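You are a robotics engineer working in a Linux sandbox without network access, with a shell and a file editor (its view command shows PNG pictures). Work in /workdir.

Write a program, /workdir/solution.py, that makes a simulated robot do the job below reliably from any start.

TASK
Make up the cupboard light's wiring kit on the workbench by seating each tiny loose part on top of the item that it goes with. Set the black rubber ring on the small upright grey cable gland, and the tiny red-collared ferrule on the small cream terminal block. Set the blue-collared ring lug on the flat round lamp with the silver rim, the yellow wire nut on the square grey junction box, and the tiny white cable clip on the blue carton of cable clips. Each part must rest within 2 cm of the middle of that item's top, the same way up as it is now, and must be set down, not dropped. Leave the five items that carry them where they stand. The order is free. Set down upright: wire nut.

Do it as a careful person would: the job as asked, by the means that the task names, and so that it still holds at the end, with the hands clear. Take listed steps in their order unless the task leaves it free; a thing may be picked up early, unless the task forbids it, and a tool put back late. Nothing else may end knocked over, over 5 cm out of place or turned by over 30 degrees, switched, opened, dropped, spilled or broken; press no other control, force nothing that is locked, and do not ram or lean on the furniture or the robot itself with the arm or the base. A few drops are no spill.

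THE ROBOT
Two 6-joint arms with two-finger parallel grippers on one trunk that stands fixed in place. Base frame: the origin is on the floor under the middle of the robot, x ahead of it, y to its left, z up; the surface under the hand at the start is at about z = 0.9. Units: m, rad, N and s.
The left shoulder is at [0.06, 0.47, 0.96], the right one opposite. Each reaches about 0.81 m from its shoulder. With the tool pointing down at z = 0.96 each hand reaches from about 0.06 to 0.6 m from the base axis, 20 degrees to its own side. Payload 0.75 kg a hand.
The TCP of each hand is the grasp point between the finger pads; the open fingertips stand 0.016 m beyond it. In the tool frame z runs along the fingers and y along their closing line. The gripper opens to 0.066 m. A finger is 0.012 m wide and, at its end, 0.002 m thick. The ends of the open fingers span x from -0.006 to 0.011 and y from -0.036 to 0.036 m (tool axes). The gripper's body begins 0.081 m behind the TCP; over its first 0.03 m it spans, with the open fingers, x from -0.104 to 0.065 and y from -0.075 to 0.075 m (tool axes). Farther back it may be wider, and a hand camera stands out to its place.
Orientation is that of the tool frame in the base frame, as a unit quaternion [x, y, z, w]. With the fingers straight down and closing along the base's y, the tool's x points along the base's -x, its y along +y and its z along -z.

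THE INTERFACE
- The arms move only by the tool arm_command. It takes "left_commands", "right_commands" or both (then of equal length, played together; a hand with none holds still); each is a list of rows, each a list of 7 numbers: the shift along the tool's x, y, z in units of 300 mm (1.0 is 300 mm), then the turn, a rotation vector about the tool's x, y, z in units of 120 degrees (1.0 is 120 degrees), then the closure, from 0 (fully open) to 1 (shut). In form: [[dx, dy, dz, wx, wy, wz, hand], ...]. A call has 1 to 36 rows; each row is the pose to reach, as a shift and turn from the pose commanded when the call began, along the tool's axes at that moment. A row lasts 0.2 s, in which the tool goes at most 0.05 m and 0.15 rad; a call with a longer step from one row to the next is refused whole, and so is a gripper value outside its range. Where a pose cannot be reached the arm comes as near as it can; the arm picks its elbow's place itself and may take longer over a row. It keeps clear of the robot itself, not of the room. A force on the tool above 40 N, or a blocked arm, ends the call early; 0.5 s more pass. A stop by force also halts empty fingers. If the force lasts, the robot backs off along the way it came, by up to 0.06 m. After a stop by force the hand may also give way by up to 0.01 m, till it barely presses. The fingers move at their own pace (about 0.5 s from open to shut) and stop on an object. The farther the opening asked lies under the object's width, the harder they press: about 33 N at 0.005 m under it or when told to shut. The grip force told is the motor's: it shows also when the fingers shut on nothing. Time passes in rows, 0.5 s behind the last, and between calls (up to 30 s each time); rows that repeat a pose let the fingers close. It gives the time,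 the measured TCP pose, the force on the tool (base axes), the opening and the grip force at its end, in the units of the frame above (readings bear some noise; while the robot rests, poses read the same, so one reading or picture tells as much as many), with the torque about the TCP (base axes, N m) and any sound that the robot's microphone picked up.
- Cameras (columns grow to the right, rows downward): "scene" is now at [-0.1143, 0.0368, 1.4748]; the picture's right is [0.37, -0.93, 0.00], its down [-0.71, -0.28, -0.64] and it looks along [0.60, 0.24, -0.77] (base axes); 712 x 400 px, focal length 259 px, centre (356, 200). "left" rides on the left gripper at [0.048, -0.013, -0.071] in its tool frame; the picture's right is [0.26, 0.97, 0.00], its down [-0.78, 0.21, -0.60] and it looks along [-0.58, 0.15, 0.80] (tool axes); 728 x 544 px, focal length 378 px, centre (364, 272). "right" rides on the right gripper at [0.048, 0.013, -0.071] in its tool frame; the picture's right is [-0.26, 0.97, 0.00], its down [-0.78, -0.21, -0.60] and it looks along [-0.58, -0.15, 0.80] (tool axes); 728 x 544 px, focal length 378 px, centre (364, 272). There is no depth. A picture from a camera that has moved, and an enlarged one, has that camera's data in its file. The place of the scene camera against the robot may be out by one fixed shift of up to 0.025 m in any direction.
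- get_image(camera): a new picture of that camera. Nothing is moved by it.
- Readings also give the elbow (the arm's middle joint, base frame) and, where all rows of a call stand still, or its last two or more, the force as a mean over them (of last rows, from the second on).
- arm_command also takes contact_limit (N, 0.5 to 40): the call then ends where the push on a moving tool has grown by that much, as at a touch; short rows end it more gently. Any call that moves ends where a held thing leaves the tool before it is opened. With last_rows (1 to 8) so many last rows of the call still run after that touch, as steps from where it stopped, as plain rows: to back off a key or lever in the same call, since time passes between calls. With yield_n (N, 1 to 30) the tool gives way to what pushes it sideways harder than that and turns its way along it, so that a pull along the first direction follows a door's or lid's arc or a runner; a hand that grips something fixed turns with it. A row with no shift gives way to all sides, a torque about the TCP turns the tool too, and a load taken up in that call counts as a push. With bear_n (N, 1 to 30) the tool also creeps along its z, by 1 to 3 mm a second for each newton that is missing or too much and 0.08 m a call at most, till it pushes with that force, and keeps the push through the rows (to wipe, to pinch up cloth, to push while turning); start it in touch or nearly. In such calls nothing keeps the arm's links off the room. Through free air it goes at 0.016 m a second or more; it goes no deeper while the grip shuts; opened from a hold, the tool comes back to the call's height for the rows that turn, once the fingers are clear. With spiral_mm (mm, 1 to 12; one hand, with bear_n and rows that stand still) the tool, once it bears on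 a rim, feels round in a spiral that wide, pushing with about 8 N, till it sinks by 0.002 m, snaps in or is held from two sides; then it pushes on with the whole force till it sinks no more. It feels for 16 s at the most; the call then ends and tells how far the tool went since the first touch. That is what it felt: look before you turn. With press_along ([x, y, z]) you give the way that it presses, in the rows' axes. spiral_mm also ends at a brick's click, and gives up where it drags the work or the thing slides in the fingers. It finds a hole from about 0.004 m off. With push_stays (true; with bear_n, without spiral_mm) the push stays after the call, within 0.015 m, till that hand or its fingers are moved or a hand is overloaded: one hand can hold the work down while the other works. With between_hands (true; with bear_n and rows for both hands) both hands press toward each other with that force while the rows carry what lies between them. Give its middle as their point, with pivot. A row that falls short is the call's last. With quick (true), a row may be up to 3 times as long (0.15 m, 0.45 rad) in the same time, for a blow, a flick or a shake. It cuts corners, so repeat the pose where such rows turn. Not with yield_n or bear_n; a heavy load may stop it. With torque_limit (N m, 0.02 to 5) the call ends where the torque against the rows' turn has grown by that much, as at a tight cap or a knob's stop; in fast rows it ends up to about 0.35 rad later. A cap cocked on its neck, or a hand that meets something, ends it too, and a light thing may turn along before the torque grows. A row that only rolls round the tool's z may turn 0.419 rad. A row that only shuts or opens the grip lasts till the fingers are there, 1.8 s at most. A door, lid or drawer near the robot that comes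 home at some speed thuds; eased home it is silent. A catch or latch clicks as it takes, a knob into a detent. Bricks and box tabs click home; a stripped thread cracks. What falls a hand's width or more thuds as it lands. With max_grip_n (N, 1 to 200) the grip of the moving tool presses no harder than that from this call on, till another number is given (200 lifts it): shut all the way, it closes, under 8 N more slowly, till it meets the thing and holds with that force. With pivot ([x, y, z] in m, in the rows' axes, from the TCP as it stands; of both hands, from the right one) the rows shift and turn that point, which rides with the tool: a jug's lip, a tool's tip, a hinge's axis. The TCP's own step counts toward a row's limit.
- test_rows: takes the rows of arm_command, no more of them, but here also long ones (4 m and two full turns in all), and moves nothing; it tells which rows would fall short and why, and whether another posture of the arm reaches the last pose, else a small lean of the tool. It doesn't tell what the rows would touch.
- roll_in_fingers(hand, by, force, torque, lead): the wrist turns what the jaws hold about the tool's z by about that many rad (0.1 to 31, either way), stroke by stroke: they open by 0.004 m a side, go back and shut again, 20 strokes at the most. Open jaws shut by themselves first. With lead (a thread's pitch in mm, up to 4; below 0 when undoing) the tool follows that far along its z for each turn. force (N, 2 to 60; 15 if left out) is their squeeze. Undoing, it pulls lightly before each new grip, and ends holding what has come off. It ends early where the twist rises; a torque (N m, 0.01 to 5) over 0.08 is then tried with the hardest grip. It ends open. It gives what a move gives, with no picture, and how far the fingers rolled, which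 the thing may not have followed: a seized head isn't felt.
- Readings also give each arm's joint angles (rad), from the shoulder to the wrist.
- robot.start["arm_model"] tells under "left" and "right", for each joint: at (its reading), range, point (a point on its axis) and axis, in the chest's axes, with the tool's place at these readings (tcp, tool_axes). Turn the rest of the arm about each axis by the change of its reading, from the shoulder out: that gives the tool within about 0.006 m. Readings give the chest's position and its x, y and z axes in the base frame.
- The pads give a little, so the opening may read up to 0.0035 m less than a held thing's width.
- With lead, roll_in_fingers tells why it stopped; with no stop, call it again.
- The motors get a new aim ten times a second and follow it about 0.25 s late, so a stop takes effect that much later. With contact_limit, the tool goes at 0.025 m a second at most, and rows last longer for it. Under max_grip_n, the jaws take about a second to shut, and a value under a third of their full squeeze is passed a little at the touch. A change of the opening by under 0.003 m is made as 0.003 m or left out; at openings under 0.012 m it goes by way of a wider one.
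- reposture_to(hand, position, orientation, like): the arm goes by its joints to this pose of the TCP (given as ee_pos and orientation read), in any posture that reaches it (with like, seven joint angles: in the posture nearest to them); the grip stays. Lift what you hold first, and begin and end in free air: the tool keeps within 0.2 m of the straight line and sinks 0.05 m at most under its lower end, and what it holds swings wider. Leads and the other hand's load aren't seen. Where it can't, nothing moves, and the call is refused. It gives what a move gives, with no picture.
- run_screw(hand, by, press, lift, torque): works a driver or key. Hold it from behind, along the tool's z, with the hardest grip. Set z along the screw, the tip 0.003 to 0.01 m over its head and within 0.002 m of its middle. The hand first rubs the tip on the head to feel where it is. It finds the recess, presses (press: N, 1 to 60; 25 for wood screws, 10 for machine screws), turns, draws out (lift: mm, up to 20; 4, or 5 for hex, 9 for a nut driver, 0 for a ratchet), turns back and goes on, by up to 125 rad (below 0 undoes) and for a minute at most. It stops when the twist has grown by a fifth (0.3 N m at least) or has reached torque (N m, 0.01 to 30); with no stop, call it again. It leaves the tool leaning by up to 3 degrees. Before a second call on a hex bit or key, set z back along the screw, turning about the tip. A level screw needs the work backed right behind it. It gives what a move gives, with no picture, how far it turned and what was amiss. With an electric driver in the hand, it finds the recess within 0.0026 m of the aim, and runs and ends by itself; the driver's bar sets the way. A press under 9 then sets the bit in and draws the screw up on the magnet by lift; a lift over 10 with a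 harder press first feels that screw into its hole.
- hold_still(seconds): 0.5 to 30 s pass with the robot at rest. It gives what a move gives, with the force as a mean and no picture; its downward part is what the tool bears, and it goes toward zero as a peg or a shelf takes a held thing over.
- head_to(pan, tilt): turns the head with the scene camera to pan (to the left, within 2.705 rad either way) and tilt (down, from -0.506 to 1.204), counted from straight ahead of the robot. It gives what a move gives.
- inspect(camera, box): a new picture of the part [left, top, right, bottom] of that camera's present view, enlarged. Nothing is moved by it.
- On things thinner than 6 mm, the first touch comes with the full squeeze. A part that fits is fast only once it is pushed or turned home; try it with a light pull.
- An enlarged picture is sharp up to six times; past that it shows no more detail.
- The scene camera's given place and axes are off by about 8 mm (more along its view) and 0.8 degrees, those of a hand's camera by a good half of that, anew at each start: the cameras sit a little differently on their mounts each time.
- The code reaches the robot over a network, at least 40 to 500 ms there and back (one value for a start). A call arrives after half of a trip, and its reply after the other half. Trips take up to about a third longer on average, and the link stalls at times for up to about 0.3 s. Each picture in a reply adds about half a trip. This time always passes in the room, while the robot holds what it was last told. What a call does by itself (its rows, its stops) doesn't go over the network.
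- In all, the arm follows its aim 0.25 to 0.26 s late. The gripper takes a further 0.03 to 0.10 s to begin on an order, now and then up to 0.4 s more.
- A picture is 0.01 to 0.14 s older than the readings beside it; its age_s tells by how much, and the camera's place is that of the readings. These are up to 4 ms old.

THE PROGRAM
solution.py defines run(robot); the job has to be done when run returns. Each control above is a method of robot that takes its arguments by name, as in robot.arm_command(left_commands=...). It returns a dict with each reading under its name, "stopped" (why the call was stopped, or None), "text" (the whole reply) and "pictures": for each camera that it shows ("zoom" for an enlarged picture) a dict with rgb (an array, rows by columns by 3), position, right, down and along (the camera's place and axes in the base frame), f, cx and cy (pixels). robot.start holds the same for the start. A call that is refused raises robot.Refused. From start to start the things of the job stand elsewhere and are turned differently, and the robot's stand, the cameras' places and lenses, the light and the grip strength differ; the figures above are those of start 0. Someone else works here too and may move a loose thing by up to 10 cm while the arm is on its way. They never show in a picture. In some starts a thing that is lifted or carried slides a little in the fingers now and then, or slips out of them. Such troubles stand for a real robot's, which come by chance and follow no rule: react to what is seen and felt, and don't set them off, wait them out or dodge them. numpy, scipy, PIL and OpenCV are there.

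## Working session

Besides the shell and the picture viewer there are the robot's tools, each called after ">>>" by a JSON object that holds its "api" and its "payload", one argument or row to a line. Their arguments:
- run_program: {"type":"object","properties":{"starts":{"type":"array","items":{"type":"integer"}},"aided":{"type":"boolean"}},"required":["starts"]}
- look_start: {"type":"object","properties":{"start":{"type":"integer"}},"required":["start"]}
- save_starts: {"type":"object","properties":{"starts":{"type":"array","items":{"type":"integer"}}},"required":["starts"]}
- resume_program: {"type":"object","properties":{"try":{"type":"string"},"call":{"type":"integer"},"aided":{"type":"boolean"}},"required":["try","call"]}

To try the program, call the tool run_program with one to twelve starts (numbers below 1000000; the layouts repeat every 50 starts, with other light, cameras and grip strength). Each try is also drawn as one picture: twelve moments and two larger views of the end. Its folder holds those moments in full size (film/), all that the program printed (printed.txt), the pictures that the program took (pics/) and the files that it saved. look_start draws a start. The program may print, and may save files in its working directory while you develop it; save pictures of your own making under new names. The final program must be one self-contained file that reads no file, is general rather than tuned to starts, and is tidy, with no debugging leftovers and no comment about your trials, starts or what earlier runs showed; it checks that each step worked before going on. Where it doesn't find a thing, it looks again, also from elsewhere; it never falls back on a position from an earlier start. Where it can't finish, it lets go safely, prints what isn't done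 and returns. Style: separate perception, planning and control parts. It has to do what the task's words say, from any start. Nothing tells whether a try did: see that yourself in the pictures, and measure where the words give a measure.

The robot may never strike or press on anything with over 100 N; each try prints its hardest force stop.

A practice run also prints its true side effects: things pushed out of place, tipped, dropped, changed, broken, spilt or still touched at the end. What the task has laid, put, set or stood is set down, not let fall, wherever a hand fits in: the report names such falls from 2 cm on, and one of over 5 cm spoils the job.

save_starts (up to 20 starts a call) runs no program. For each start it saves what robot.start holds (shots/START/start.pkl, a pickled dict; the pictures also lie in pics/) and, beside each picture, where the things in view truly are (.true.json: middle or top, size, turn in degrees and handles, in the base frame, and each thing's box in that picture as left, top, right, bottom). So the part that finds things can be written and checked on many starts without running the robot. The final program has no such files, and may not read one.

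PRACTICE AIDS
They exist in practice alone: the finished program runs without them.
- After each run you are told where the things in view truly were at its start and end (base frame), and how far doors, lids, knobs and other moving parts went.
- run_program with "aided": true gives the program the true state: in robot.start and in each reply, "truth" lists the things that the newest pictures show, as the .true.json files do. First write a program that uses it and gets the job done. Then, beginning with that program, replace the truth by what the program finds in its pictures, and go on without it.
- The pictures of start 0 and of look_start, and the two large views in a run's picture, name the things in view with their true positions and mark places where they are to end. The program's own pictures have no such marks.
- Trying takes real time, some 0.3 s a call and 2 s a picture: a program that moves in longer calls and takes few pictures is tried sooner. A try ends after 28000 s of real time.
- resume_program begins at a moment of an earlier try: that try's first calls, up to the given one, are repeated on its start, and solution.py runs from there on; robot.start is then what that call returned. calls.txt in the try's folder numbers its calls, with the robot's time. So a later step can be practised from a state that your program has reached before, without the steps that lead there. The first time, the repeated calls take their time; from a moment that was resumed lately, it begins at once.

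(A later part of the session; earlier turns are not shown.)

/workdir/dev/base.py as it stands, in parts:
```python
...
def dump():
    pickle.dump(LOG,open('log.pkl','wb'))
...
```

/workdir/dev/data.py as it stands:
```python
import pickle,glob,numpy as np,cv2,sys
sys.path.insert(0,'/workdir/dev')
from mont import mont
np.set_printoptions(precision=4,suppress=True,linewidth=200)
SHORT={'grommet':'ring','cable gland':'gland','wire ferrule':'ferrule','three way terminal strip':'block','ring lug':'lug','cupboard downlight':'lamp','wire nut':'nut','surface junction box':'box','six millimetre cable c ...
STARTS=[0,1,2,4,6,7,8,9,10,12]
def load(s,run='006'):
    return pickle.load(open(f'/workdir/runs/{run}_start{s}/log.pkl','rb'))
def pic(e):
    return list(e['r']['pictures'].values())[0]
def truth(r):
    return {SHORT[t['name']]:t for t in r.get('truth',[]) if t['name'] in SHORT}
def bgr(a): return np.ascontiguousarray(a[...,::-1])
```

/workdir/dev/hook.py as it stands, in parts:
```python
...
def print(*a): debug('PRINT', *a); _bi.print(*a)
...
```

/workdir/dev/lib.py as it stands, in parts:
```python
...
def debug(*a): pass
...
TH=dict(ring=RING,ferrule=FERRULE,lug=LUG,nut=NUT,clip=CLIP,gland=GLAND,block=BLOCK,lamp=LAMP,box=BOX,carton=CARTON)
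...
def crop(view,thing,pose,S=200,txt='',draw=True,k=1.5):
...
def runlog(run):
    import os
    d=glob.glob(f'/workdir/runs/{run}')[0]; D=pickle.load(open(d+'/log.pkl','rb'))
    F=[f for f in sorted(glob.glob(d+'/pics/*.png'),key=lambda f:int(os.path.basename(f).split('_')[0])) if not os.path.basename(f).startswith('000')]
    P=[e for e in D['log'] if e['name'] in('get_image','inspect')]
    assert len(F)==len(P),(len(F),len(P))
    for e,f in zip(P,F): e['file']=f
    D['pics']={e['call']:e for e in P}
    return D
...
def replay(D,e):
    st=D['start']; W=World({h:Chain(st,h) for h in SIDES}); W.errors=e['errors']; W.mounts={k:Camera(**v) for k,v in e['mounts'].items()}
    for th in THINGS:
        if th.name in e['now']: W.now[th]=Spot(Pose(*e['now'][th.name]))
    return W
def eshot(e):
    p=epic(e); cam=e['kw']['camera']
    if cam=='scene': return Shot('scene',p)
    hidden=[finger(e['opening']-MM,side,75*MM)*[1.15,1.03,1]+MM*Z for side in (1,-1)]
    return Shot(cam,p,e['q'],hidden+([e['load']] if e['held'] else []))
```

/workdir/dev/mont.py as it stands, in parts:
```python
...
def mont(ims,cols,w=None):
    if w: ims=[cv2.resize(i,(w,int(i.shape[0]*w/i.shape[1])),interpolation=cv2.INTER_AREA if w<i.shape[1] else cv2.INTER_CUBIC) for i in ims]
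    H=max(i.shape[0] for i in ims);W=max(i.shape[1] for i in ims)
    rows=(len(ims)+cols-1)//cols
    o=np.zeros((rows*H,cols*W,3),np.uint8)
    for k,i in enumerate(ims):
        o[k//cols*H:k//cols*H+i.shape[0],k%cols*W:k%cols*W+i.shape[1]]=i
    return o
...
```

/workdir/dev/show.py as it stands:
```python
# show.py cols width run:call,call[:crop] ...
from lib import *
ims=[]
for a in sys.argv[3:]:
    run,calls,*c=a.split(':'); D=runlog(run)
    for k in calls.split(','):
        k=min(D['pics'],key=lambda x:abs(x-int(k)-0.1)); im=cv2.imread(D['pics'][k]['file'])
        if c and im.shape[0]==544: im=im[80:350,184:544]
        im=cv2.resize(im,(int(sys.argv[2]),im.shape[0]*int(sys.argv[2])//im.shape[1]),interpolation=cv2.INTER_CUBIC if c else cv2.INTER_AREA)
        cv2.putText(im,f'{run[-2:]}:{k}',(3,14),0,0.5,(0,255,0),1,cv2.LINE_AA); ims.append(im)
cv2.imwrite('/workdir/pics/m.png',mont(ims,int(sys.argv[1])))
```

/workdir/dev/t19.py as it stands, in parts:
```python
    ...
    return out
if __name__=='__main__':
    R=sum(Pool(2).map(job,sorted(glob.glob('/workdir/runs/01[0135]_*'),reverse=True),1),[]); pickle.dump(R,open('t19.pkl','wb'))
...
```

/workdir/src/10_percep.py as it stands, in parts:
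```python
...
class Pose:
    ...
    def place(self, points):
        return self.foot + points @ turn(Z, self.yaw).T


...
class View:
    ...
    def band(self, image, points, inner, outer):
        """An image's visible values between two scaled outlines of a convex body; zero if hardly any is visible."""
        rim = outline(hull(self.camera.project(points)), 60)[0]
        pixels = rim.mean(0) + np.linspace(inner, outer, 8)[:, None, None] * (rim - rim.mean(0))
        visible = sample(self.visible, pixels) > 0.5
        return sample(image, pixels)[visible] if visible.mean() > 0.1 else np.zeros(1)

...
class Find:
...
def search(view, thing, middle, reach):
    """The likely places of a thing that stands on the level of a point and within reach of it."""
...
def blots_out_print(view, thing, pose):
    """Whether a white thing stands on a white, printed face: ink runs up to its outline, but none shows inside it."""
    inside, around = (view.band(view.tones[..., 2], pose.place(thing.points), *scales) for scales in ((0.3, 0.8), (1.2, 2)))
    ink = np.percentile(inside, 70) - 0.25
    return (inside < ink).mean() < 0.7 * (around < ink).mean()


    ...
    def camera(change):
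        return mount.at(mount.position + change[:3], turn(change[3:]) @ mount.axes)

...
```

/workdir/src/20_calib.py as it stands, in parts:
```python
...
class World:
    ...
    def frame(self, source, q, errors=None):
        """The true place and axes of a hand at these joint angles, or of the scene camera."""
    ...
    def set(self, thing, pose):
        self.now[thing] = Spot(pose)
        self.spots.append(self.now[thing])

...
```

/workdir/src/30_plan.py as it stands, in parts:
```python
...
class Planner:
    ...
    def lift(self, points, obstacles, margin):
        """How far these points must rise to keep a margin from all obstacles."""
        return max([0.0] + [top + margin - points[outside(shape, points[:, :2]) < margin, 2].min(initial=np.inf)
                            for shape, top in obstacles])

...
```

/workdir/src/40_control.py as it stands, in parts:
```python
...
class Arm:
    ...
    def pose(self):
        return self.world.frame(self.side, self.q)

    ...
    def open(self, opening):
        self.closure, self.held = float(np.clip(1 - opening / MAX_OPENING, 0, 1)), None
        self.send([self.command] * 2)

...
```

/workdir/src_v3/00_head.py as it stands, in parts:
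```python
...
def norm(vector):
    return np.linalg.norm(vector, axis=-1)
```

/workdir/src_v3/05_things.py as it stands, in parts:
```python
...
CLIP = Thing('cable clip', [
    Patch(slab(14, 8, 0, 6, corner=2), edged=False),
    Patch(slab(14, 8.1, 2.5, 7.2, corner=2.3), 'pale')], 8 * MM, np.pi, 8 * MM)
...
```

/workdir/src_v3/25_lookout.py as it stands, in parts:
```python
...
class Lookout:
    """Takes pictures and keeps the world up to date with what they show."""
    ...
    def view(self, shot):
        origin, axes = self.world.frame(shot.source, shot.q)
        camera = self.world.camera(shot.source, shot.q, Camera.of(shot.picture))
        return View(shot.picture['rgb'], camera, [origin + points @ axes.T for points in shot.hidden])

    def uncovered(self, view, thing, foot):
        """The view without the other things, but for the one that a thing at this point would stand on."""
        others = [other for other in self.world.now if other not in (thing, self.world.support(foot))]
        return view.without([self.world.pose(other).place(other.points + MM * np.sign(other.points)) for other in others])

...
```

>>> {"api": "run_program", "payload": {
  "starts": [3004,3056,3109,3162],
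  "aided": true
}}

```text
start 3004: the program ran to its end; ended at 3826 s after 2097 calls; force stops 0; side effects: wire ferrule4 tipped; picture: runs/016_start3004/film.png
truly, at the start (base frame, m): wire nut middle [0.364, -0.224, 0.911], turned 89.0 degrees; surface junction box middle [0.447, -0.254, 0.92], turned 12.0 degrees; ring lug middle [0.379, -0.12, 0.903], turned 43.0 degrees; cupboard downlight middle [0.487, -0.097, 0.906], turned -165.0 degrees; wire ferrule middle [0.302, 0.049, 0.903], turned 84.0 degrees; three way terminal strip middle [0.394, 0.064, 0.907], turned -5.0 degrees; grommet middle [0.398, 0.17, 0.903], turned -94.0 degrees; cable gland middle [0.448, 0.178, 0.915], turned -89.0 degrees; six millimetre cable clip middle [0.3, 0.135, 0.904], turned -108.0 degrees; cable clip box middle [0.456, 0.353, 0.927], turned -19.0 degrees; front panel dowel middle [0.584, 0.272, 0.931], slid to 0.0 (shut 0.0, open 0.01); middle panel dowel middle [0.664, 0.274, 0.931], slid to 0.0 (shut 0.0, open 0.01); hinge plate screw middle [0.637, -0.132, 0.928], turned to 0.0 degrees (shut 0.0, open 1080.0); misplaced screw middle [0.669, 0.079, 0.917], turned to 1080.0 degrees (shut 0.0, open 1080.0); cabinet side panel middle [0.7, 0.05, 0.913], turned -88.0 degrees
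truly, at the end (base frame, m): wire nut middle [0.313, -0.245, 0.911], turned 122.0 degrees; surface junction box middle [0.457, -0.247, 0.92], turned 12.0 degrees; ring lug middle [0.51, -0.088, 0.915], turned -135.0 degrees; cupboard downlight middle [0.515, -0.084, 0.906], turned -164.0 degrees; wire ferrule middle [0.386, 0.106, 0.903], turned -135.0 degrees; three way terminal strip middle [0.413, 0.052, 0.907], turned -6.0 degrees; grommet middle [0.462, 0.174, 0.933], turned -37.0 degrees; cable gland middle [0.46, 0.173, 0.915], turned -104.0 degrees; cable clip box middle [0.458, 0.354, 0.927], turned -19.0 degrees; press-in hinge middle [0.364, -0.753, 0.912], turned -10.0 degrees; front panel dowel middle [0.584, 0.272, 0.931], slid to 0.0 (shut 0.0, open 0.01); cabinet side panel middle [0.7, 0.05, 0.913], turned -88.0 degrees; glue block middle [0.59, -0.62, 0.915], turned -76.0 degrees; hinge plate screw middle [0.637, -0.132, 0.928], turned to 0.0 degrees (shut 0.0, open 1080.0); press-in hinge middle [0.334, -0.904, 0.912], turned 6.0 degrees; plinth strip middle [0.6, -0.42, 0.908], turned -88.0 degrees
truly, parts that move: front panel dowel slides from 0 (shut) to 10 (open) mm: 0 at the start, 0 to 0 on the way, 0 at the end; middle panel dowel slides from 0 (shut) to 10 (open) mm: 0 at the start, 0 to 0 on the way, 0 at the end; hinge plate screw turns from 0 (shut) to 1080 (open) degrees: 0 at the start, 0 to 0 on the way, 0 at the end; misplaced screw turns from 0 (shut) to 1080 (open) degrees: 1080 at the start, 1080 to 1080 on the way, 1080 at the end; moisture meter power button slides from 0 (shut) to 2 (open) mm: -0 at the start, -0 to -0 on the way, -0 at the end; distance meter power button slides from 0 (shut) to 2 (open) mm: -0 at the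 start, -0 to -0 on the way, -0 at the end; measure button slides from 0 (shut) to 2 (open) mm: -0 at the start, -0 to -0 on the way, -0 at the end; front runner screw turns from 0 (shut) to 1080 (open) degrees: 0 at the start, 0 to 0 on the way, 0 at the end
cycles 60

start 3056: the program ran to its end; ended at 3054 s after 1733 calls; force stops 0; side effects: none; picture: runs/016_start3056/film.png
truly, at the start (base frame, m): wire nut middle [0.361, -0.119, 0.911], turned -21.0 degrees; surface junction box middle [0.513, -0.116, 0.92], turned 70.0 degrees; ring lug middle [0.377, 0.107, 0.903], turned 136.0 degrees; cupboard downlight middle [0.487, 0.034, 0.906], turned 84.0 degrees; three way terminal strip middle [0.503, 0.098, 0.907], turned -176.0 degrees; grommet middle [0.355, 0.241, 0.903], turned -65.0 degrees; cable gland middle [0.527, 0.284, 0.915], turned -64.0 degrees; six millimetre cable clip middle [0.389, 0.393, 0.904], turned 6.0 degrees; cable clip box middle [0.513, 0.364, 0.927], turned 160.0 degrees; press-in hinge middle [0.414, -0.703, 0.912], turned -10.0 degrees; front panel dowel middle [0.634, 0.322, 0.931], slid to 0.0 (shut 0.0, open 0.01); glue block middle [0.64, -0.57, 0.915], turned -76.0 degrees; plinth strip middle [0.65, -0.37, 0.908], turned -88.0 degrees
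truly, at the end (base frame, m): wire nut middle [0.421, -0.084, 0.911], turned 37.0 degrees; surface junction box middle [0.527, -0.111, 0.92], turned 70.0 degrees; ring lug middle [0.491, 0.014, 0.915], turned 119.0 degrees; cupboard downlight middle [0.495, 0.01, 0.906], turned 84.0 degrees; wire ferrule middle [0.518, 0.093, 0.917], turned 164.0 degrees; three way terminal strip middle [0.518, 0.092, 0.907], turned -177.0 degrees; grommet middle [0.424, 0.316, 0.903], turned 147.0 degrees; cable gland middle [0.54, 0.281, 0.915], turned -63.0 degrees; cable clip box middle [0.514, 0.365, 0.927], turned 160.0 degrees; misplaced screw middle [0.719, 0.129, 0.917], turned to 1080.0 degrees (shut 0.0, open 1080.0); cabinet side panel middle [0.75, 0.1, 0.913], turned -88.0 degrees; press-in hinge middle [0.414, -0.703, 0.912], turned -10.0 degrees; press-in hinge middle [0.384, -0.854, 0.912], turned 6.0 degrees; back runner screw middle [0.834, 0.022, 0.931], turned to 0.0 degrees (shut 0.0, open 1080.0); back runner screw thread middle [0.834, 0.022, 0.922], slid to 0.0 (shut 0.0, open 0.009); drawer runner middle [0.838, 0.152, 0.924], turned -88.0 degrees
truly, parts that move: front panel dowel slides from 0 (shut) to 10 (open) mm: 0 at the start, 0 to 0 on the way, 0 at the end; middle panel dowel slides from 0 (shut) to 10 (open) mm: 0 at the start, 0 to 0 on the way, 0 at the end; distance meter power button slides from 0 (shut) to 2 (open) mm: -0 at the start, -0 to -0 on the way, -0 at the end; measure button slides from 0 (shut) to 2 (open) mm: -0 at the start, -0 to -0 on the way, -0 at the end; misplaced screw turns from 0 (shut) to 1080 (open) degrees: 1080 at the start, 1080 to 1080 on the way, 1080 at the end; hinge plate screw turns from 0 (shut) to 1080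 (open) degrees: 0 at the start, 0 to 0 on the way, 0 at the end; front runner screw turns from 0 (shut) to 1080 (open) degrees: 0 at the start, 0 to 0 on the way, 0 at the end; front runner screw thread slides from 0 (shut) to 9 (open) mm: 0 at the start, 0 to 0 on the way, 0 at the end
cycles 60

start 3109: the program ran to its end; ended at 3699 s after 1668 calls; force stops 0; side effects: none; picture: runs/016_start3109/film.png
truly, at the start (base frame, m): wire nut middle [0.322, -0.218, 0.911], turned 90.0 degrees; surface junction box middle [0.478, -0.298, 0.92], turned 13.0 degrees; ring lug middle [0.362, 0.01, 0.903], turned -6.0 degrees; cupboard downlight middle [0.488, -0.086, 0.906], turned 92.0 degrees; wire ferrule middle [0.339, 0.112, 0.903], turned 89.0 degrees; three way terminal strip middle [0.492, 0.092, 0.907], turned -98.0 degrees; grommet middle [0.274, 0.109, 0.903], turned -173.0 degrees; cable gland middle [0.438, 0.04, 0.915], turned -81.0 degrees; six millimetre cable clip middle [0.363, 0.172, 0.904], turned -92.0 degrees; cable clip box middle [0.415, 0.329, 0.927], turned -32.0 degrees; front panel dowel middle [0.584, 0.272, 0.931], slid to 0.0 (shut 0.0, open 0.01); hinge plate screw middle [0.637, -0.132, 0.928], turned to 0.0 degrees (shut 0.0, open 1080.0); misplaced screw middle [0.669, 0.079, 0.917], turned to 1080.0 degrees (shut 0.0, open 1080.0)
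truly, at the end (base frame, m): wire nut middle [0.483, -0.298, 0.951], turned 151.0 degrees; surface junction box middle [0.486, -0.299, 0.92], turned 13.0 degrees; cupboard downlight middle [0.503, -0.067, 0.906], turned 92.0 degrees; wire ferrule middle [0.308, 0.307, 0.903], turned 136.0 degrees; three way terminal strip middle [0.517, 0.062, 0.907], turned -97.0 degrees; grommet middle [0.444, 0.032, 0.933], turned -111.0 degrees; cable gland middle [0.446, 0.027, 0.915], turned -78.0 degrees; cable clip box middle [0.417, 0.328, 0.927], turned -32.0 degrees; press-in hinge middle [0.364, -0.753, 0.912], turned -10.0 degrees; glue block middle [0.59, -0.62, 0.915], turned -76.0 degrees; press-in hinge middle [0.334, -0.904, 0.912], turned 6.0 degrees; middle panel dowel middle [0.664, 0.274, 0.931], slid to 0.0 (shut 0.0, open 0.01); oak worktop offcut middle [0.64, 0.49, 0.914], turned -88.0 degrees; plinth strip middle [0.6, -0.42, 0.908], turned -88.0 degrees; moisture meter middle [0.377, 0.701, 0.913], turned -78.0 degrees
truly, parts that move: front panel dowel slides from 0 (shut) to 10 (open) mm: 0 at the start, 0 to 0 on the way, 0 at the end; hinge plate screw turns from 0 (shut) to 1080 (open) degrees: 0 at the start, 0 to 0 on the way, 0 at the end; misplaced screw turns from 0 (shut) to 1080 (open) degrees: 1080 at the start, 1080 to 1080 on the way, 1080 at the end; middle panel dowel slides from 0 (shut) to 10 (open) mm: 0 at the start, 0 to 0 on the way, 0 at the end; measure button slides from 0 (shut) to 2 (open) mm: -0 at the start, -0 to -0 on the way, -0 at the end; back runner screw turns from 0 (shut) to 1080 (open) degrees: 0 at the start, 0 to 0 on the way, 0 at the end; back runner screw thread slides from 0 (shut) to 9 (open) mm: 0 at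 the start, 0 to 0 on the way, 0 at the end; hinge plate screw thread slides from 0 (shut) to 9 (open) mm: 0 at the start, 0 to 0 on the way, 0 at the end
cycles 60

start 3162: the program ran to its end; ended at 5319 s after 2480 calls; force stops 2, the hardest at 40 N; side effects: cable gland1 tipped; grommet1 tipped; cable gland1 on the floor; grommet1 on the floor; cable gland1 was pushed out of place; cable gland1 was dropped, not set down; picture: runs/016_start3162/film.png
truly, at the start (base frame, m): wire nut middle [0.383, -0.259, 0.911], turned 132.0 degrees; surface junction box middle [0.382, -0.15, 0.92], turned -8.0 degrees; ring lug middle [0.341, -0.036, 0.903], turned 174.0 degrees; cupboard downlight middle [0.427, -0.053, 0.906], turned -99.0 degrees; wire ferrule middle [0.508, 0.006, 0.903], turned -138.0 degrees; three way terminal strip middle [0.442, 0.16, 0.907], turned -168.0 degrees; grommet middle [0.373, 0.036, 0.903], turned 175.0 degrees; cable gland middle [0.457, 0.095, 0.915], turned 84.0 degrees; six millimetre cable clip middle [0.384, 0.26, 0.904], turned 140.0 degrees; cable clip box middle [0.409, 0.36, 0.927], turned 12.0 degrees; front panel dowel middle [0.584, 0.272, 0.931], slid to 0.0 (shut 0.0, open 0.01); hinge plate screw middle [0.637, -0.132, 0.928], turned to 0.0 degrees (shut 0.0, open 1080.0); misplaced screw middle [0.669, 0.079, 0.917], turned to 1080.0 degrees (shut 0.0, open 1080.0)
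truly, at the end (base frame, m): wire nut middle [0.434, -0.25, 0.911], turned -107.0 degrees; surface junction box middle [0.387, -0.142, 0.92], turned -8.0 degrees; ring lug middle [0.378, 0.05, 0.903], turned -150.0 degrees; cupboard downlight middle [0.434, -0.047, 0.906], turned -98.0 degrees; wire ferrule middle [0.357, 0.154, 0.903], turned 15.0 degrees; cable clip box middle [0.409, 0.36, 0.927], turned 12.0 degrees; press-in hinge middle [0.364, -0.753, 0.912], turned -10.0 degrees; glue block middle [0.59, -0.62, 0.915], turned -76.0 degrees; press-in hinge middle [0.334, -0.904, 0.912], turned 6.0 degrees; cabinet side panel middle [0.7, 0.05, 0.913], turned -88.0 degrees; hinge plate screw middle [0.637, -0.132, 0.928], turned to 0.0 degrees (shut 0.0, open 1080.0); plinth strip middle [0.6, -0.42, 0.908], turned -88.0 degrees; oak worktop offcut middle [0.64, 0.49, 0.914], turned -88.0 degrees; drawer runner middle [0.788, 0.102, 0.924], turned -88.0 degrees
truly, parts that move: front panel dowel slides from 0 (shut) to 10 (open) mm: 0 at the start, 0 to 0 on the way, 0 at the end; hinge plate screw turns from 0 (shut) to 1080 (open) degrees: 0 at the start, 0 to 0 on the way, 0 at the end; misplaced screw turns from 0 (shut) to 1080 (open) degrees: 1080 at the start, 1080 to 1080 on the way, 1080 at the end; middle panel dowel slides from 0 (shut) to 10 (open) mm: 0 at the start, 0 to 0 on the way, 0 at the end; moisture meter power button slides from 0 (shut) to 2 (open) mm: -0 at the start, -0 to -0 on the way, -0 at the end; distance meter power button slides from 0 (shut) to 2 (open) mm: -0 at the start, -0 to -0 on the way, -0 at the end; measure button slides from 0 (shut) to 2 (open) mm: -0 at the start, -0 to -0 on the way, -0 at the end; hinge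 plate screw thread slides from 0 (shut) to 9 (open) mm: 0 at the start, 0 to 0 on the way, 0 at the end
cycles 60
```

```bash
cd /workdir; python dev/t16.py '016_*' 2>&1 | cut -c1-190 | head -90; grep -h STOP runs/016_*/debug.txt | cut -c1-120 | head
```

```text
start3004 754 no surface is felt. | AWAY cable clip 0.50 r-25 q1.1 r-25 q1.4
start3004 802 GRIP roll 33 G 5.50 T [ 1.1 -1.   0.7] PART ferrule 0.22 l10 q1.0 l10 q1.2
start3004 813 RELEASE roll 30 VARIANT press PT [ 2.5  0.1 -0. ] PART ferrule 0.22 l10 q1.0 l10 q1.2
start3004 976 no surface is felt. | AWAY ring lug 0.23 r18 q1.1 r18 q1.7
start3004 1150 the cable clip is not where it was set down. | PART cable clip 0.21 l18 q1.1 l18 q1.8
start3004 1194 the cable clip is not found. | PART cable clip 0.21 l18 q1.1 l18 q1.8
start3004 1238 the cable clip is not found. | PART cable clip 0.21 l18 q1.1 l18 q1.8
start3004 1882 the cable clip is not found. | AWAY wire nut 0.07 r0 q1.4 r0 q2.0
start3004 1926 the cable clip is not found. | AWAY wire nut 0.07 r0 q1.4 r0 q2.0
start3004 1970 the cable clip is not found. | AWAY wire nut 0.07 r0 q1.4 r0 q2.0
start3056 99 the ring lug is not where it was. | PART ring lug 0.27 l18 q1.7 l18 q1.0
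start3056 273 the cable clip is not where it was. | AWAY cable clip 0.04 l0 q1.4 l0 q2.2
start3056 296 the cable clip is not where it was. | PART cable clip 0.01 l0 q1.8 l0 q1.4
start3056 590 the spot for the wire nut is not free. | RELAY wire nut 0.95 l0 q1.8 l0 q1.3
start3056 666 the cable clip is not where it was. | AWAY cable clip 0.08 l-10 q1.6 l-10 q1.3
start3056 688 the cable clip is not where it was. | PART cable clip 0.09 l10 q1.9 l10 q1.5
start3056 733 the cable clip is not in the fingers. | PART cable clip 0.01 l0 q1.9 l0 q1.4
start3056 1108 the cable clip is not where it was. | AWAY cable clip 0.24 l18 q2.0 l18 q1.6
start3056 1159 the cable clip is not in the fingers. | PART cable clip 0.01 l0 q1.9 l0 q1.4
start3056 1181 the cable clip is not where it was. | PART cable clip 0.20 l0 q1.9 l0 q1.4
start3056 1343 the fingers do not get round the rubber ring. | AWAY rubber ring 0.34 l-18 q1.7 l-18 q1.5
start3056 1388 the fingers do not get round the rubber ring. | PART rubber ring 0.07 l0 q1.8 l0 q1.2
start3056 1408 the ring lug is not in the fingers. | AWAY ring lug 0.51 l18 q0.9 l18 q1.7
start3056 1579 the cable clip is not in the fingers. | PART cable clip 0.01 l0 q1.9 l0 q1.4
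start3056 1601 the cable clip is not where it was. | PART cable clip 0.20 l0 q1.9 l0 q1.4
start3056 1637 the cable clip is not in the fingers. | PART cable clip 0.01 l0 q1.9 l0 q1.4
start3162 25 the rubber ring is not where it was. | PART rubber ring 0.09 l10 q1.2 l10 q1.0
start3162 328 the cable clip is not where it was set down. | PART cable clip 0.03 l0 q1.7 l0 q1.8
start3162 507 the rubber ring is not in the fingers. | AWAY rubber ring 0.26 l10 q1.1 l10 q1.7
start3162 552 the rubber ring is not found. | AWAY rubber ring 0.26 l10 q1.1 l10 q1.7
start3162 596 the rubber ring is not found. | AWAY rubber ring 0.26 l10 q1.1 l10 q1.7
start3162 867 the wire nut is not between the fingers. | AWAY wire nut 0.21 r10 q1.6 r10 q1.0
start3162 919 the cable clip is not where it was. | PART cable clip 0.06 l0 q1.1 l0 q1.8
start3162 964 the cable clip is not found. | PART cable clip 0.06 l0 q1.1 l0 q1.8
start3162 1008 the cable clip is not found. | PART cable clip 0.06 l0 q1.1 l0 q1.8
start3162 1092 the ferrule is not where it was. | AWAY ferrule 0.64 l-18 q0.9 l-18 q0.9
start3162 1162 the rubber ring is not found. | AWAY ferrule 0.15 l10 q1.3 l10 q1.7
start3162 1206 the rubber ring is not found. | AWAY ferrule 0.15 l10 q1.3 l10 q1.7
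start3162 1250 the rubber ring is not found. | AWAY ferrule 0.15 l10 q1.3 l10 q1.7
start3162 1573 the cable clip is not where it was. | PART cable clip 0.06 l0 q1.1 l0 q1.8
start3162 1625 the cable clip is not where it was. | PART cable clip 0.12 l0 q1.1 l0 q1.8
start3162 1670 the cable clip is not found. | PART cable clip 0.12 l0 q1.1 l0 q1.8
start3162 1901 the rubber ring is not found. | PART ferrule 0.05 l0 q1.6 l0 q1.2
start3162 1945 the rubber ring is not found. | PART ferrule 0.05 l0 q1.6 l0 q1.2
start3162 1989 the rubber ring is not found. | PART ferrule 0.05 l0 q1.6 l0 q1.2
start3162 2189 the wire nut is not between the fingers. | AWAY wire nut 0.05 r0 q1.4 r0 q1.0
start3162 2265 the cable clip is not where it was. | PART cable clip 0.06 l0 q1.1 l0 q1.8
start3162 2310 the cable clip is not found. | PART cable clip 0.06 l0 q1.1 l0 q1.8
start3162 2354 the cable clip is not found. | PART cable clip 0.06 l0 q1.1 l0 q1.8
('clip', 'press', False) 14 rolls 0 carrier shift mean 0.0 max 0.0 turn max 0.0 tilt max 0.0 part shift mean 0.1 max 1.0
('clip', 'press', True) 8 rolls 0 carrier shift mean 0.5 max 2.0 turn max 0.0 tilt max 0.0 part shift mean 0.3 max 1.0
('ferrule', 'press', False) 26 rolls 0 carrier shift mean 0.0 max 0.0 turn max 0.0 tilt max 0.0 part shift mean 0.1 max 1.4
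('ferrule', 'press', True) 21 rolls 1 carrier shift mean 2.5 max 9.2 turn max 2.0 tilt max 2.0 part shift mean 1.8 max 8.1
('lug', 'press', False) 25 rolls 0 carrier shift mean 0.0 max 0.0 turn max 0.0 tilt max 0.0 part shift mean 0.1 max 1.0
('lug', 'press', True) 20 rolls 0 carrier shift mean 1.4 max 7.1 turn max 1.0 tilt max 0.0 part shift mean 1.0 max 6.3
('nut', 'press', False) 28 rolls 0 carrier shift mean 0.0 max 0.0 turn max 0.0 tilt max 0.0 part shift mean 0.2 max 1.0
('nut', 'press', True) 18 rolls 0 carrier shift mean 1.2 max 4.1 turn max 0.0 tilt max 0.0 part shift mean 0.9 max 2.2
('ring', 'press', False) 20 rolls 0 carrier shift mean 0.0 max 0.0 turn max 0.0 tilt max 0.0 part shift mean 0.2 max 1.4
('ring', 'press', True) 16 rolls 0 carrier shift mean 1.5 max 4.1 turn max 14.0 tilt max 18.0 part shift mean 1.4 max 5.1
ring grips 37 rolls 0 opening [19.8  19.88 20.5  20.8  25.1 ]
lug grips 46 rolls 0 opening [0.  6.  6.1 6.5 6.5]
nut grips 46 rolls 0 opening [11.    11.125 11.8   12.15  12.2  ]
clip grips 26 rolls 0 opening [0.    0.125 7.1   7.6   7.8  ]
ferrule grips 47 rolls 1 opening [5.5 6.  6.1 6.3 6.5]
[1407 2436s] STOP stopped in row 3 (left hand): the held thing left the tool; the commanded pose is now the measured one
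[620 1350s] STOP stopped in row 3 (right hand): the force on the tool passed its limit at 40 N (the readings are from af
[623 1355s] STOP stopped in row 4 (right hand): the force on the tool passed its limit at 40 N (the readings are from af
```

```bash
cd /workdir; show(){ awk -v a=$2 -v b=$3 '{c=substr($1,2)+0; if(c>=a&&c<=b) print}' runs/016_start$1/debug.txt | sed -E 's/^\[([0-9]+) [0-9]+s\] +/\1 /; s/ +/ /g' | cut -c1-130; echo ---; }; show 3056 255 330; show 3056 655 760; show 3056 1395 1412; show 3162 300 345;  show 3162 495 512
```

```text
255 G 7.30
256 truth: clip 0.389 0.393 0.921 6 0
257 truth: clip 0.529 0.364 0.998 0 1
258 set cable gland [517.7 286.9 900. ]
259 truth: clip 0.511 0.362 0.981 0 1
260 truth: clip 0.512 0.364 0.962 0 1
261 truth: clip 0.512 0.363 0.967 0 1
262 truth: clip 0.512 0.363 0.959 0 0
265 PT [ 1.6 -0.6 -0.8]
265 set cable clip [503.2 366.2 955. ]
265 VARIANT press
268 E [ 1.8 -1.5 -0.2]
270 AWAY cable clip 0.04 l0 q1.4 l0 q2.2
273 PRINT Trouble: the cable clip is not where it was.
279 survey unseen ['cable clip'] missing ['cable clip']
291 set cable clip [280.4 131.9 900. ]
291 PART cable clip 0.01 l0 q1.8 l0 q1.4
294 set cable clip [281.5 155.6 900. ]
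296 PRINT Trouble: the cable clip is not where it was.
303 survey unseen ['cable clip'] missing ['cable clip']
315 set cable clip [280.5 131.5 900. ]
315 PART ferrule 0.26 l10 q1.1 l10 q1.0
324 T [ 0.8 -0.2 -0.3]
326 G 6.00
327 truth: ferrule 0.42 0.045 0.92 -24 1
328 truth: ferrule 0.503 0.102 0.957 -15 1
330 truth: ferrule 0.501 0.097 0.939 -15 1
---
656 PT [0.3 1.3 0.3]
656 set wire nut [ 365.8 -104.2 900. ]
656 VARIANT press
659 E [0.7 1.3 0.6]
661 AWAY cable clip 0.08 l-10 q1.6 l-10 q1.3
666 PRINT Trouble: the cable clip is not where it was.
673 survey unseen ['terminal block', 'cable clip'] missing ['cable clip']
685 set cable clip [281.2 132.4 900. ]
685 PART cable clip 0.09 l10 q1.9 l10 q1.5
688 PRINT Trouble: the cable clip is not where it was.
695 survey unseen ['terminal block', 'cable clip'] missing ['cable clip']
707 set cable clip [280.5 179.9 900. ]
707 PART cable clip 0.01 l0 q1.9 l0 q1.4
710 set cable clip [279.5 190.6 900. ]
716 T [ 0.5 0.6 -0.2]
717 set cable clip [278.5 197.6 900. ]
723 T [1.5 0.9 0.1]
724 set cable clip [277.3 203.9 900. ]
731 T [-0.1 -0.2 -0. ]
733 G 1.00
733 PRINT Trouble: the cable clip is not in the fingers.
740 survey unseen ['terminal block', 'cable clip'] missing ['cable clip']
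740 AWAY ferrule 0.26 l10 q0.9 l10 q1.2
750 T [ 0.9 -0.9 -0. ]
752 G 6.00
753 truth: ferrule 0.507 0.095 0.93 -15 1
754 truth: ferrule 0.372 0.042 0.924 15 1
755 truth: ferrule 0.371 0.042 0.907 14 1
757 truth: ferrule 0.373 0.041 0.91 14 1
758 truth: ferrule 0.373 0.042 0.903 14 0
760 PT [ 0.8 -0.3 -0.1]
760 set ferrule [363.1 44.3 900. ]
760 VARIANT press
---
1395 survey unseen ['cable clip'] missing []
1395 AWAY ring lug 0.51 l18 q0.9 l18 q1.7
1405 T [1.3 0.4 0.3]
1407 truth: lug 0.488 0.026 0.915 134 0
1407 STOP stopped in row 3 (left hand): the held thing left the tool; the commanded pose is now the measured one
1408 G 0.00
1408 PRINT Trouble: the ring lug is not in the fingers.
---
302 E [-0.6 1. -0. ]
304 PART cable clip 0.03 l0 q1.7 l0 q1.8
313 T [-1.5 0.2 -0.1]
315 G 7.60
316 truth: clip 0.359 0.176 0.921 180 0
317 truth: clip 0.427 0.366 1 -165 0
319 truth: clip 0.408 0.36 0.979 -165 0
320 truth: clip 0.409 0.362 0.965 -165 0
321 truth: clip 0.409 0.363 0.958 -165 0
323 PT [-0.9 1.4 -0.5]
323 set cable clip [408. 361.4 955. ]
323 VARIANT press
326 E [-1.1 1.5 0.2]
328 PRINT Trouble: the cable clip is not where it was set down.
334 survey unseen ['cable gland', 'cable clip'] missing ['cable clip']
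---
495 AWAY rubber ring 0.26 l10 q1.1 l10 q1.7
504 truth: gland 0.46 0.093 0.915 84 0
505 T [ 1.2 1. -0.9]
507 G 25.10
507 PRINT Trouble: the rubber ring is not in the fingers.
508 truth: ring 0.461 0.098 0.983 65 0; gland 0.461 0.094 0.965 85 0
509 truth: ring 0.339 0.354 1.106 102 10; gland 0.338 0.353 1.087 121 10
510 truth: ring 0.326 0.623 1.126 154 10; gland 0.326 0.621 1.107 174 10
---
```

```bash
cd /workdir/dev; export OMP_NUM_THREADS=1 OPENBLAS_NUM_THREADS=1; cat > t21.py <<'E'
# the looks at the clip after it has been set on the carton
from lib import *
import re,os
ims=[]
for d in sorted(glob.glob('/workdir/runs/'+sys.argv[1])):
    D=runlog(os.path.basename(d))
    for l in open(d+'/debug.txt'):
        m=re.match(r'\[(\d+) \d+s\] +set cable clip .* 955',l)
        if m:
            c=min(k for k in D['pics'] if k>int(m[1])); e=D['pics'][c]; W=replay(D,e); v=Lookout(None,W).view(eshot(e)); p=W.pose(CLIP)
            if p is None: continue
            inside, around = (v.band(v.tones[..., 2], p.place(CLIP.points), *s) for s in ((0.3, 0.8), (1.2, 2))); ink = np.percentile(inside, 70) - 0.25
            ims.append(crop(v,CLIP,p,S=200,txt='%s:%d %.2f %.2f %d'%(d[-4:],c,(inside<ink).mean(),(around<ink).mean(),blots_out_print(v,CLIP,p)),k=2.6))
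print(len(ims)); cv2.imwrite('/workdir/pics/m.png',mont(ims[:35],7))
E
python t21.py '01[0136]_*'; cp ../pics/m.png ../pics/m1.png; python show.py 3 480 016_start3056:291,294,710,717,724 016_start3162:919
```

```text
18
```

View /workdir/pics/m1.png

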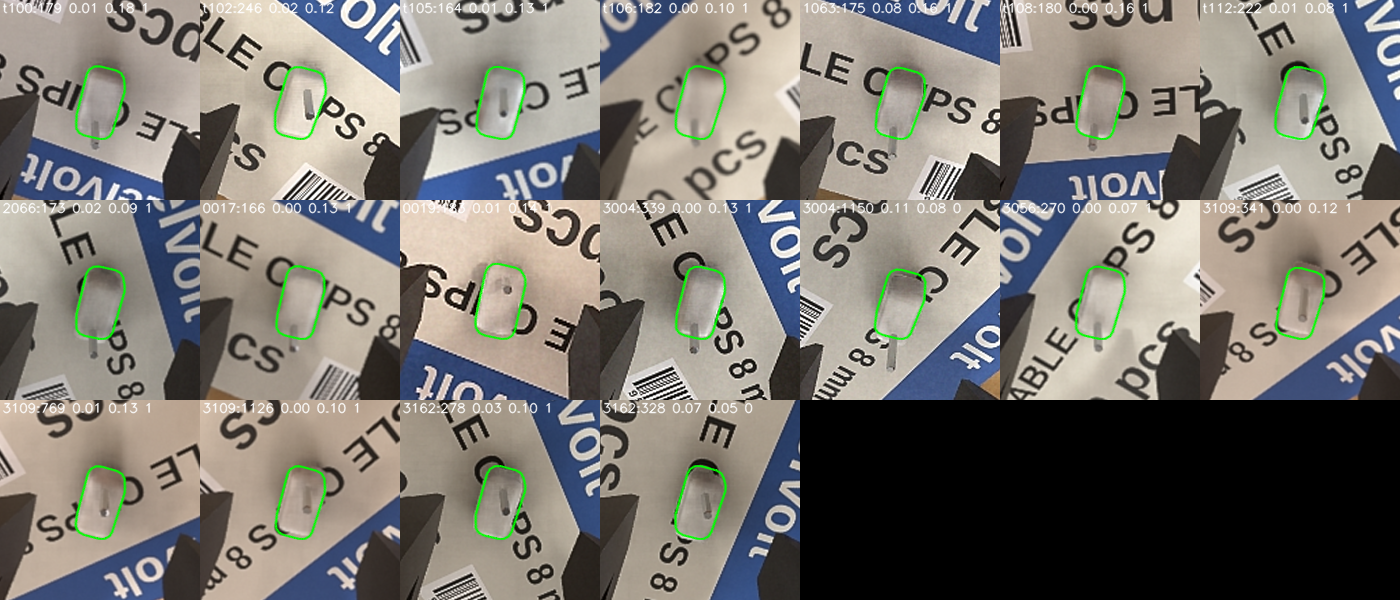

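View /workdir/pics/m.png

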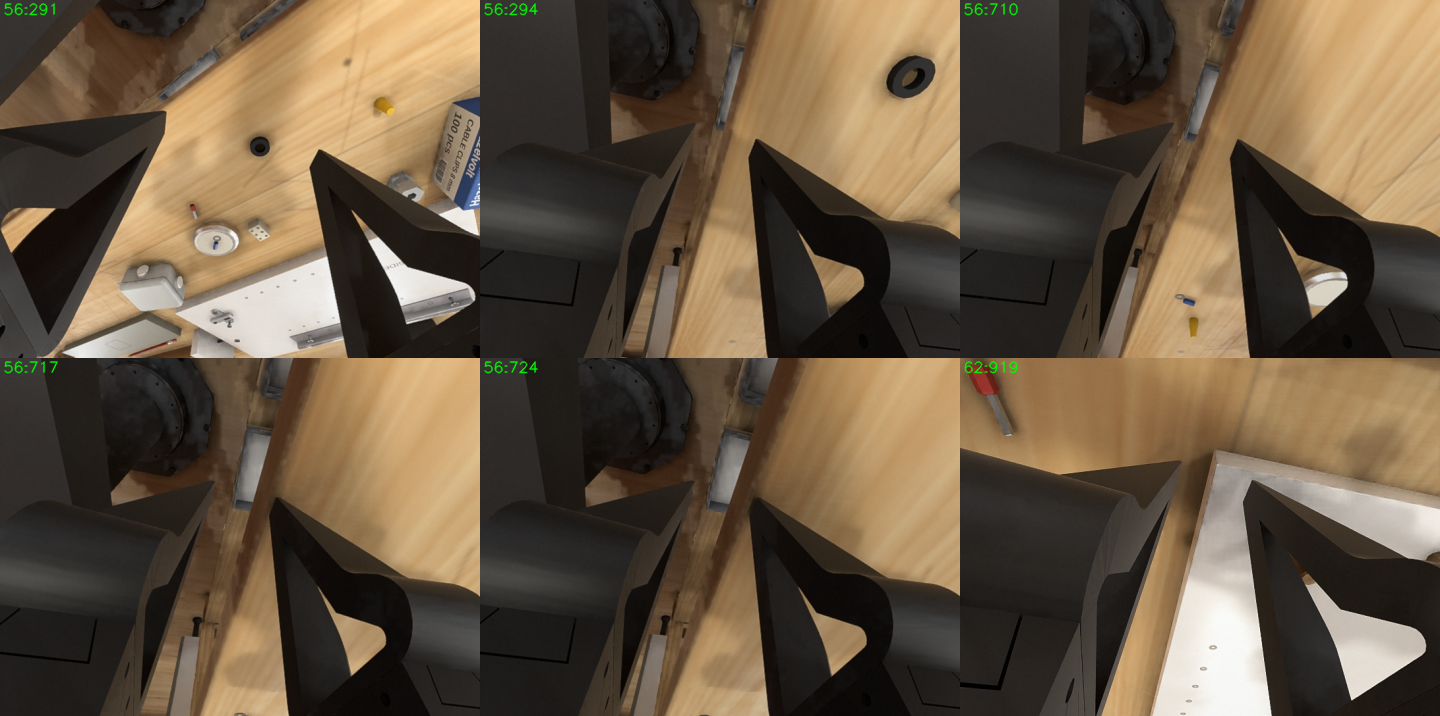

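```bash
cd /workdir/dev; export OMP_NUM_THREADS=1 OPENBLAS_NUM_THREADS=1; cat > t22.py <<'E'
# search results, true and false, in scene, calibration and sweep pictures
from lib import *
from multiprocessing import Pool
import os
def job(a):
    d,part=a
    D=runlog(os.path.basename(d)); out=[]; truth={}; n=0; seen=set()
    for e in D['log']:
        if 'r' in e: truth.update(e['r']['truth'])
        if 'file' not in e or 'now' not in e: continue
        cam=e['kw']['camera']
        if cam not in e['mounts'] or (cam=='scene' and e['name']!='inspect'): continue
        if cam!='scene' and e['opening']<0.06: continue
        key=(cam,tuple(np.round(e['q'],1)) if cam!='scene' else (tuple(e['kw']['box']),e['call']//400))
        if key in seen: continue
        seen.add(key); W=replay(D,e); L=Lookout(None,W); v=L.view(eshot(e))
        if cam=='scene': mid=v.camera.lift(v.camera.centre,0.9); mid=np.array([0.41,np.round(mid[1]/0.3)*0.3,0.9]); reach=0.2
        else: mid=np.append(W.frame(cam,e['q'])[0][:2],0.9); reach=0.15
        for name in part:
            th=TH[name]; u=L.uncovered(v,th,mid)
            for f in search(u,th,mid,reach):
                if f.certainty>0.3:
                    t=truth.get(name); dist=norm(f.pose.foot[:2]-t['centre'][:2]) if t else -1
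                    sp=[u.band(u.colours[th.colour],f.pose.place(th.points),*s).mean() for s in ((1.2,1.6),(1.4,2))]
                    out.append((os.path.basename(d),e['call'],cam,name,f.certainty,dist,sp,f.pose.foot,crop(v,th,f.pose,S=150,k=2.5,txt='%s %.2f %.2f'%(name,f.certainty,sp[0]))))
    return out
if __name__=='__main__':
    R=sum(Pool(2).map(job,[(d,sys.argv[2].split(',')) for d in sorted(glob.glob('/workdir/runs/'+sys.argv[1]),reverse=True)],1),[]); pickle.dump(R,open('t22.pkl','wb'))
    np.set_printoptions(precision=2,suppress=True,linewidth=200); ims=[]
    for name in sys.argv[2].split(','):
        T=[r for r in R if r[3]==name and 0<=r[5]<0.06]; F=[r for r in R if r[3]==name and r[5]>=0.06]
        print(name,'true',len(T),'cert',np.percentile([r[4] for r in T],[0,5,25,50]),'spill',np.percentile([r[6] for r in T if r[4]>0.65],[50,95,99,100],axis=0).T.ravel())
        F.sort(key=lambda r:-r[4]); print('   false',len(F),[(round(r[4],2),*np.round(r[6],2).tolist()) for r in F[:16]]); ims+=[r[-1] for r in F[:18] if r[4]>0.5]
    if ims: cv2.imwrite('/workdir/pics/m.png',mont(ims[:36],9))
E
time python t22.py '01[36]_*' clip 2>&1 | sed 's/np.float64//g'
```

```text
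clip true 19 cert [0.38 0.39 0.99 1.  ] spill [0.   0.01 0.01 0.02 0.   0.01 0.01 0.01]
   false 170 [((0.86), 0.05000000074505806, 0.029999999329447746), ((0.85), 0.05000000074505806, 0.03999999910593033), ((0.84), 0.05999999865889549, 0.03999999910593033), ((0.84), 0.05000000074505806, 0.03999999910593033), ((0.81), 0.03999999910593033, 0.029999999329447746), ((0.8), 0.03999999910593033, 0.029999999329447746), ((0.77), 0.03999999910593033, 0.029999999329447746), ((0.77), 0.029999999329447746, 0.029999999329447746), ((0.77), 0.05000000074505806, 0.03999999910593033), ((0.76), 0.05999999865889549, 0.03999999910593033), ((0.74), 0.25, 0.23000000417232513), ((0.73), 0.25999999046325684, 0.23000000417232513), ((0.73), 0.029999999329447746, 0.029999999329447746), ((0.72), 0.2199999988079071, 0.20000000298023224), ((0.72), 0.3100000023841858, 0.27000001072883606), ((0.7), 0.029999999329447746, 0.029999999329447746)]
real	0m12.206s
user	0m21.855s
sys	0m1.138s
```

View /workdir/pics/m.png

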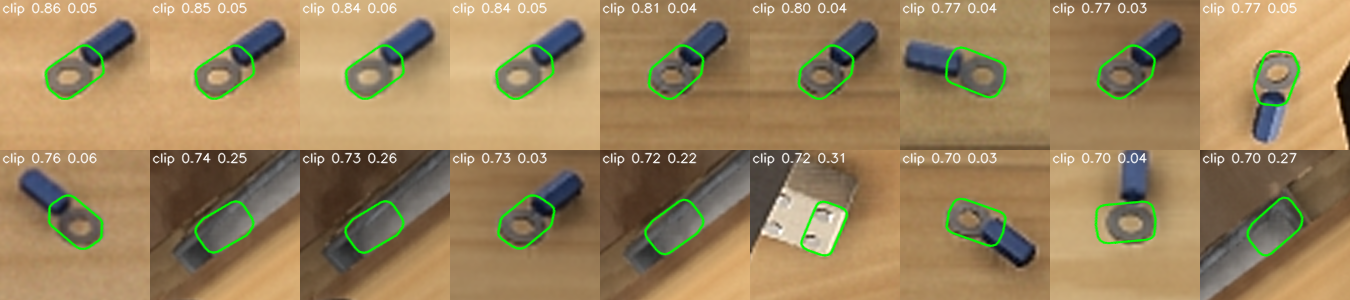

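```bash
cd /workdir/dev; export OMP_NUM_THREADS=1 OPENBLAS_NUM_THREADS=1; sed -i 's/(round(r\[4\],2),\*np.round(r\[6\],2).tolist())/"%.2f:%.2f"%(r[4],r[6][0])/; s/for r in F\[:18\] if r\[4\]>0.5/for r in F[:6] if r[4]>0.5/' t22.py; time python t22.py '01[136]_*' ring,ferrule,lug,nut,gland,block,lamp,box,carton 2>&1 | sed 's/np.float64//g'
```

```text
ring true 55 cert [0.46 0.48 1.   1.  ] spill [0. 0. 0. 0. 0. 0. 0. 0.]
   false 6 ['0.63:0.12', '0.60:0.17', '0.51:0.15', '0.37:0.22', '0.37:0.06', '0.36:0.22']
ferrule true 50 cert [0.36 0.74 1.   1.  ] spill [0.01 0.02 0.03 0.03 0.   0.   0.   0.  ]
   false 0 []
lug true 49 cert [1. 1. 1. 1.] spill [0. 0. 0. 0. 0. 0. 0. 0.]
   false 4 ['0.38:0.24', '0.35:0.24', '0.33:0.25', '0.30:0.25']
nut true 149 cert [0.52 0.73 1.   1.  ] spill [0.   0.   0.   0.02 0.   0.   0.   0.  ]
   false 0 []
gland true 133 cert [0.31 0.47 0.59 0.67] spill [0.   0.16 0.24 0.29 0.   0.15 0.45 0.51]
   false 51 ['0.63:0.26', '0.57:0.33', '0.56:0.00', '0.55:0.16', '0.54:0.04', '0.54:0.03', '0.53:0.03', '0.53:0.14', '0.53:0.03', '0.52:0.03', '0.52:0.00', '0.52:0.03', '0.52:0.00', '0.52:0.00', '0.51:0.00', '0.51:0.00']
block true 109 cert [0.41 0.48 0.64 0.95] spill [0.   0.03 0.07 0.09 0.   0.01 0.13 0.13]
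   false 181 ['0.58:0.20', '0.57:0.18', '0.57:0.17', '0.57:0.18', '0.56:0.21', '0.56:0.20', '0.55:0.21', '0.55:0.18', '0.54:0.19', '0.54:0.16', '0.53:0.20', '0.53:0.21', '0.52:0.20', '0.52:0.19', '0.52:0.20', '0.51:0.11']
lamp true 73 cert [0.33 0.44 0.83 0.93] spill [0.   0.3  0.32 0.33 0.02 0.34 0.37 0.39]
   false 4 ['0.54:0.15', '0.51:0.15', '0.37:0.39', '0.32:0.39']
box true 84 cert [0.31 0.53 0.67 0.99] spill [0.04 0.24 0.26 0.26 0.13 0.23 0.3  0.3 ]
   false 114 ['0.78:0.20', '0.78:0.26', '0.77:0.26', '0.77:0.23', '0.76:0.20', '0.73:0.34', '0.67:0.22', '0.67:0.22', '0.67:0.14', '0.66:0.39', '0.65:0.39', '0.64:0.23', '0.64:0.43', '0.64:0.45', '0.62:0.23', '0.62:0.43']
carton true 47 cert [0.35 0.44 0.53 0.66] spill [0.   0.04 0.05 0.05 0.   0.   0.   0.  ]
   false 8 ['0.58:0.02', '0.57:0.02', '0.55:0.02', '0.39:0.04', '0.35:0.04', '0.35:0.04', '0.34:0.04', '0.33:0.05']
real	1m15.878s
user	2m27.472s
sys	0m1.258s
```

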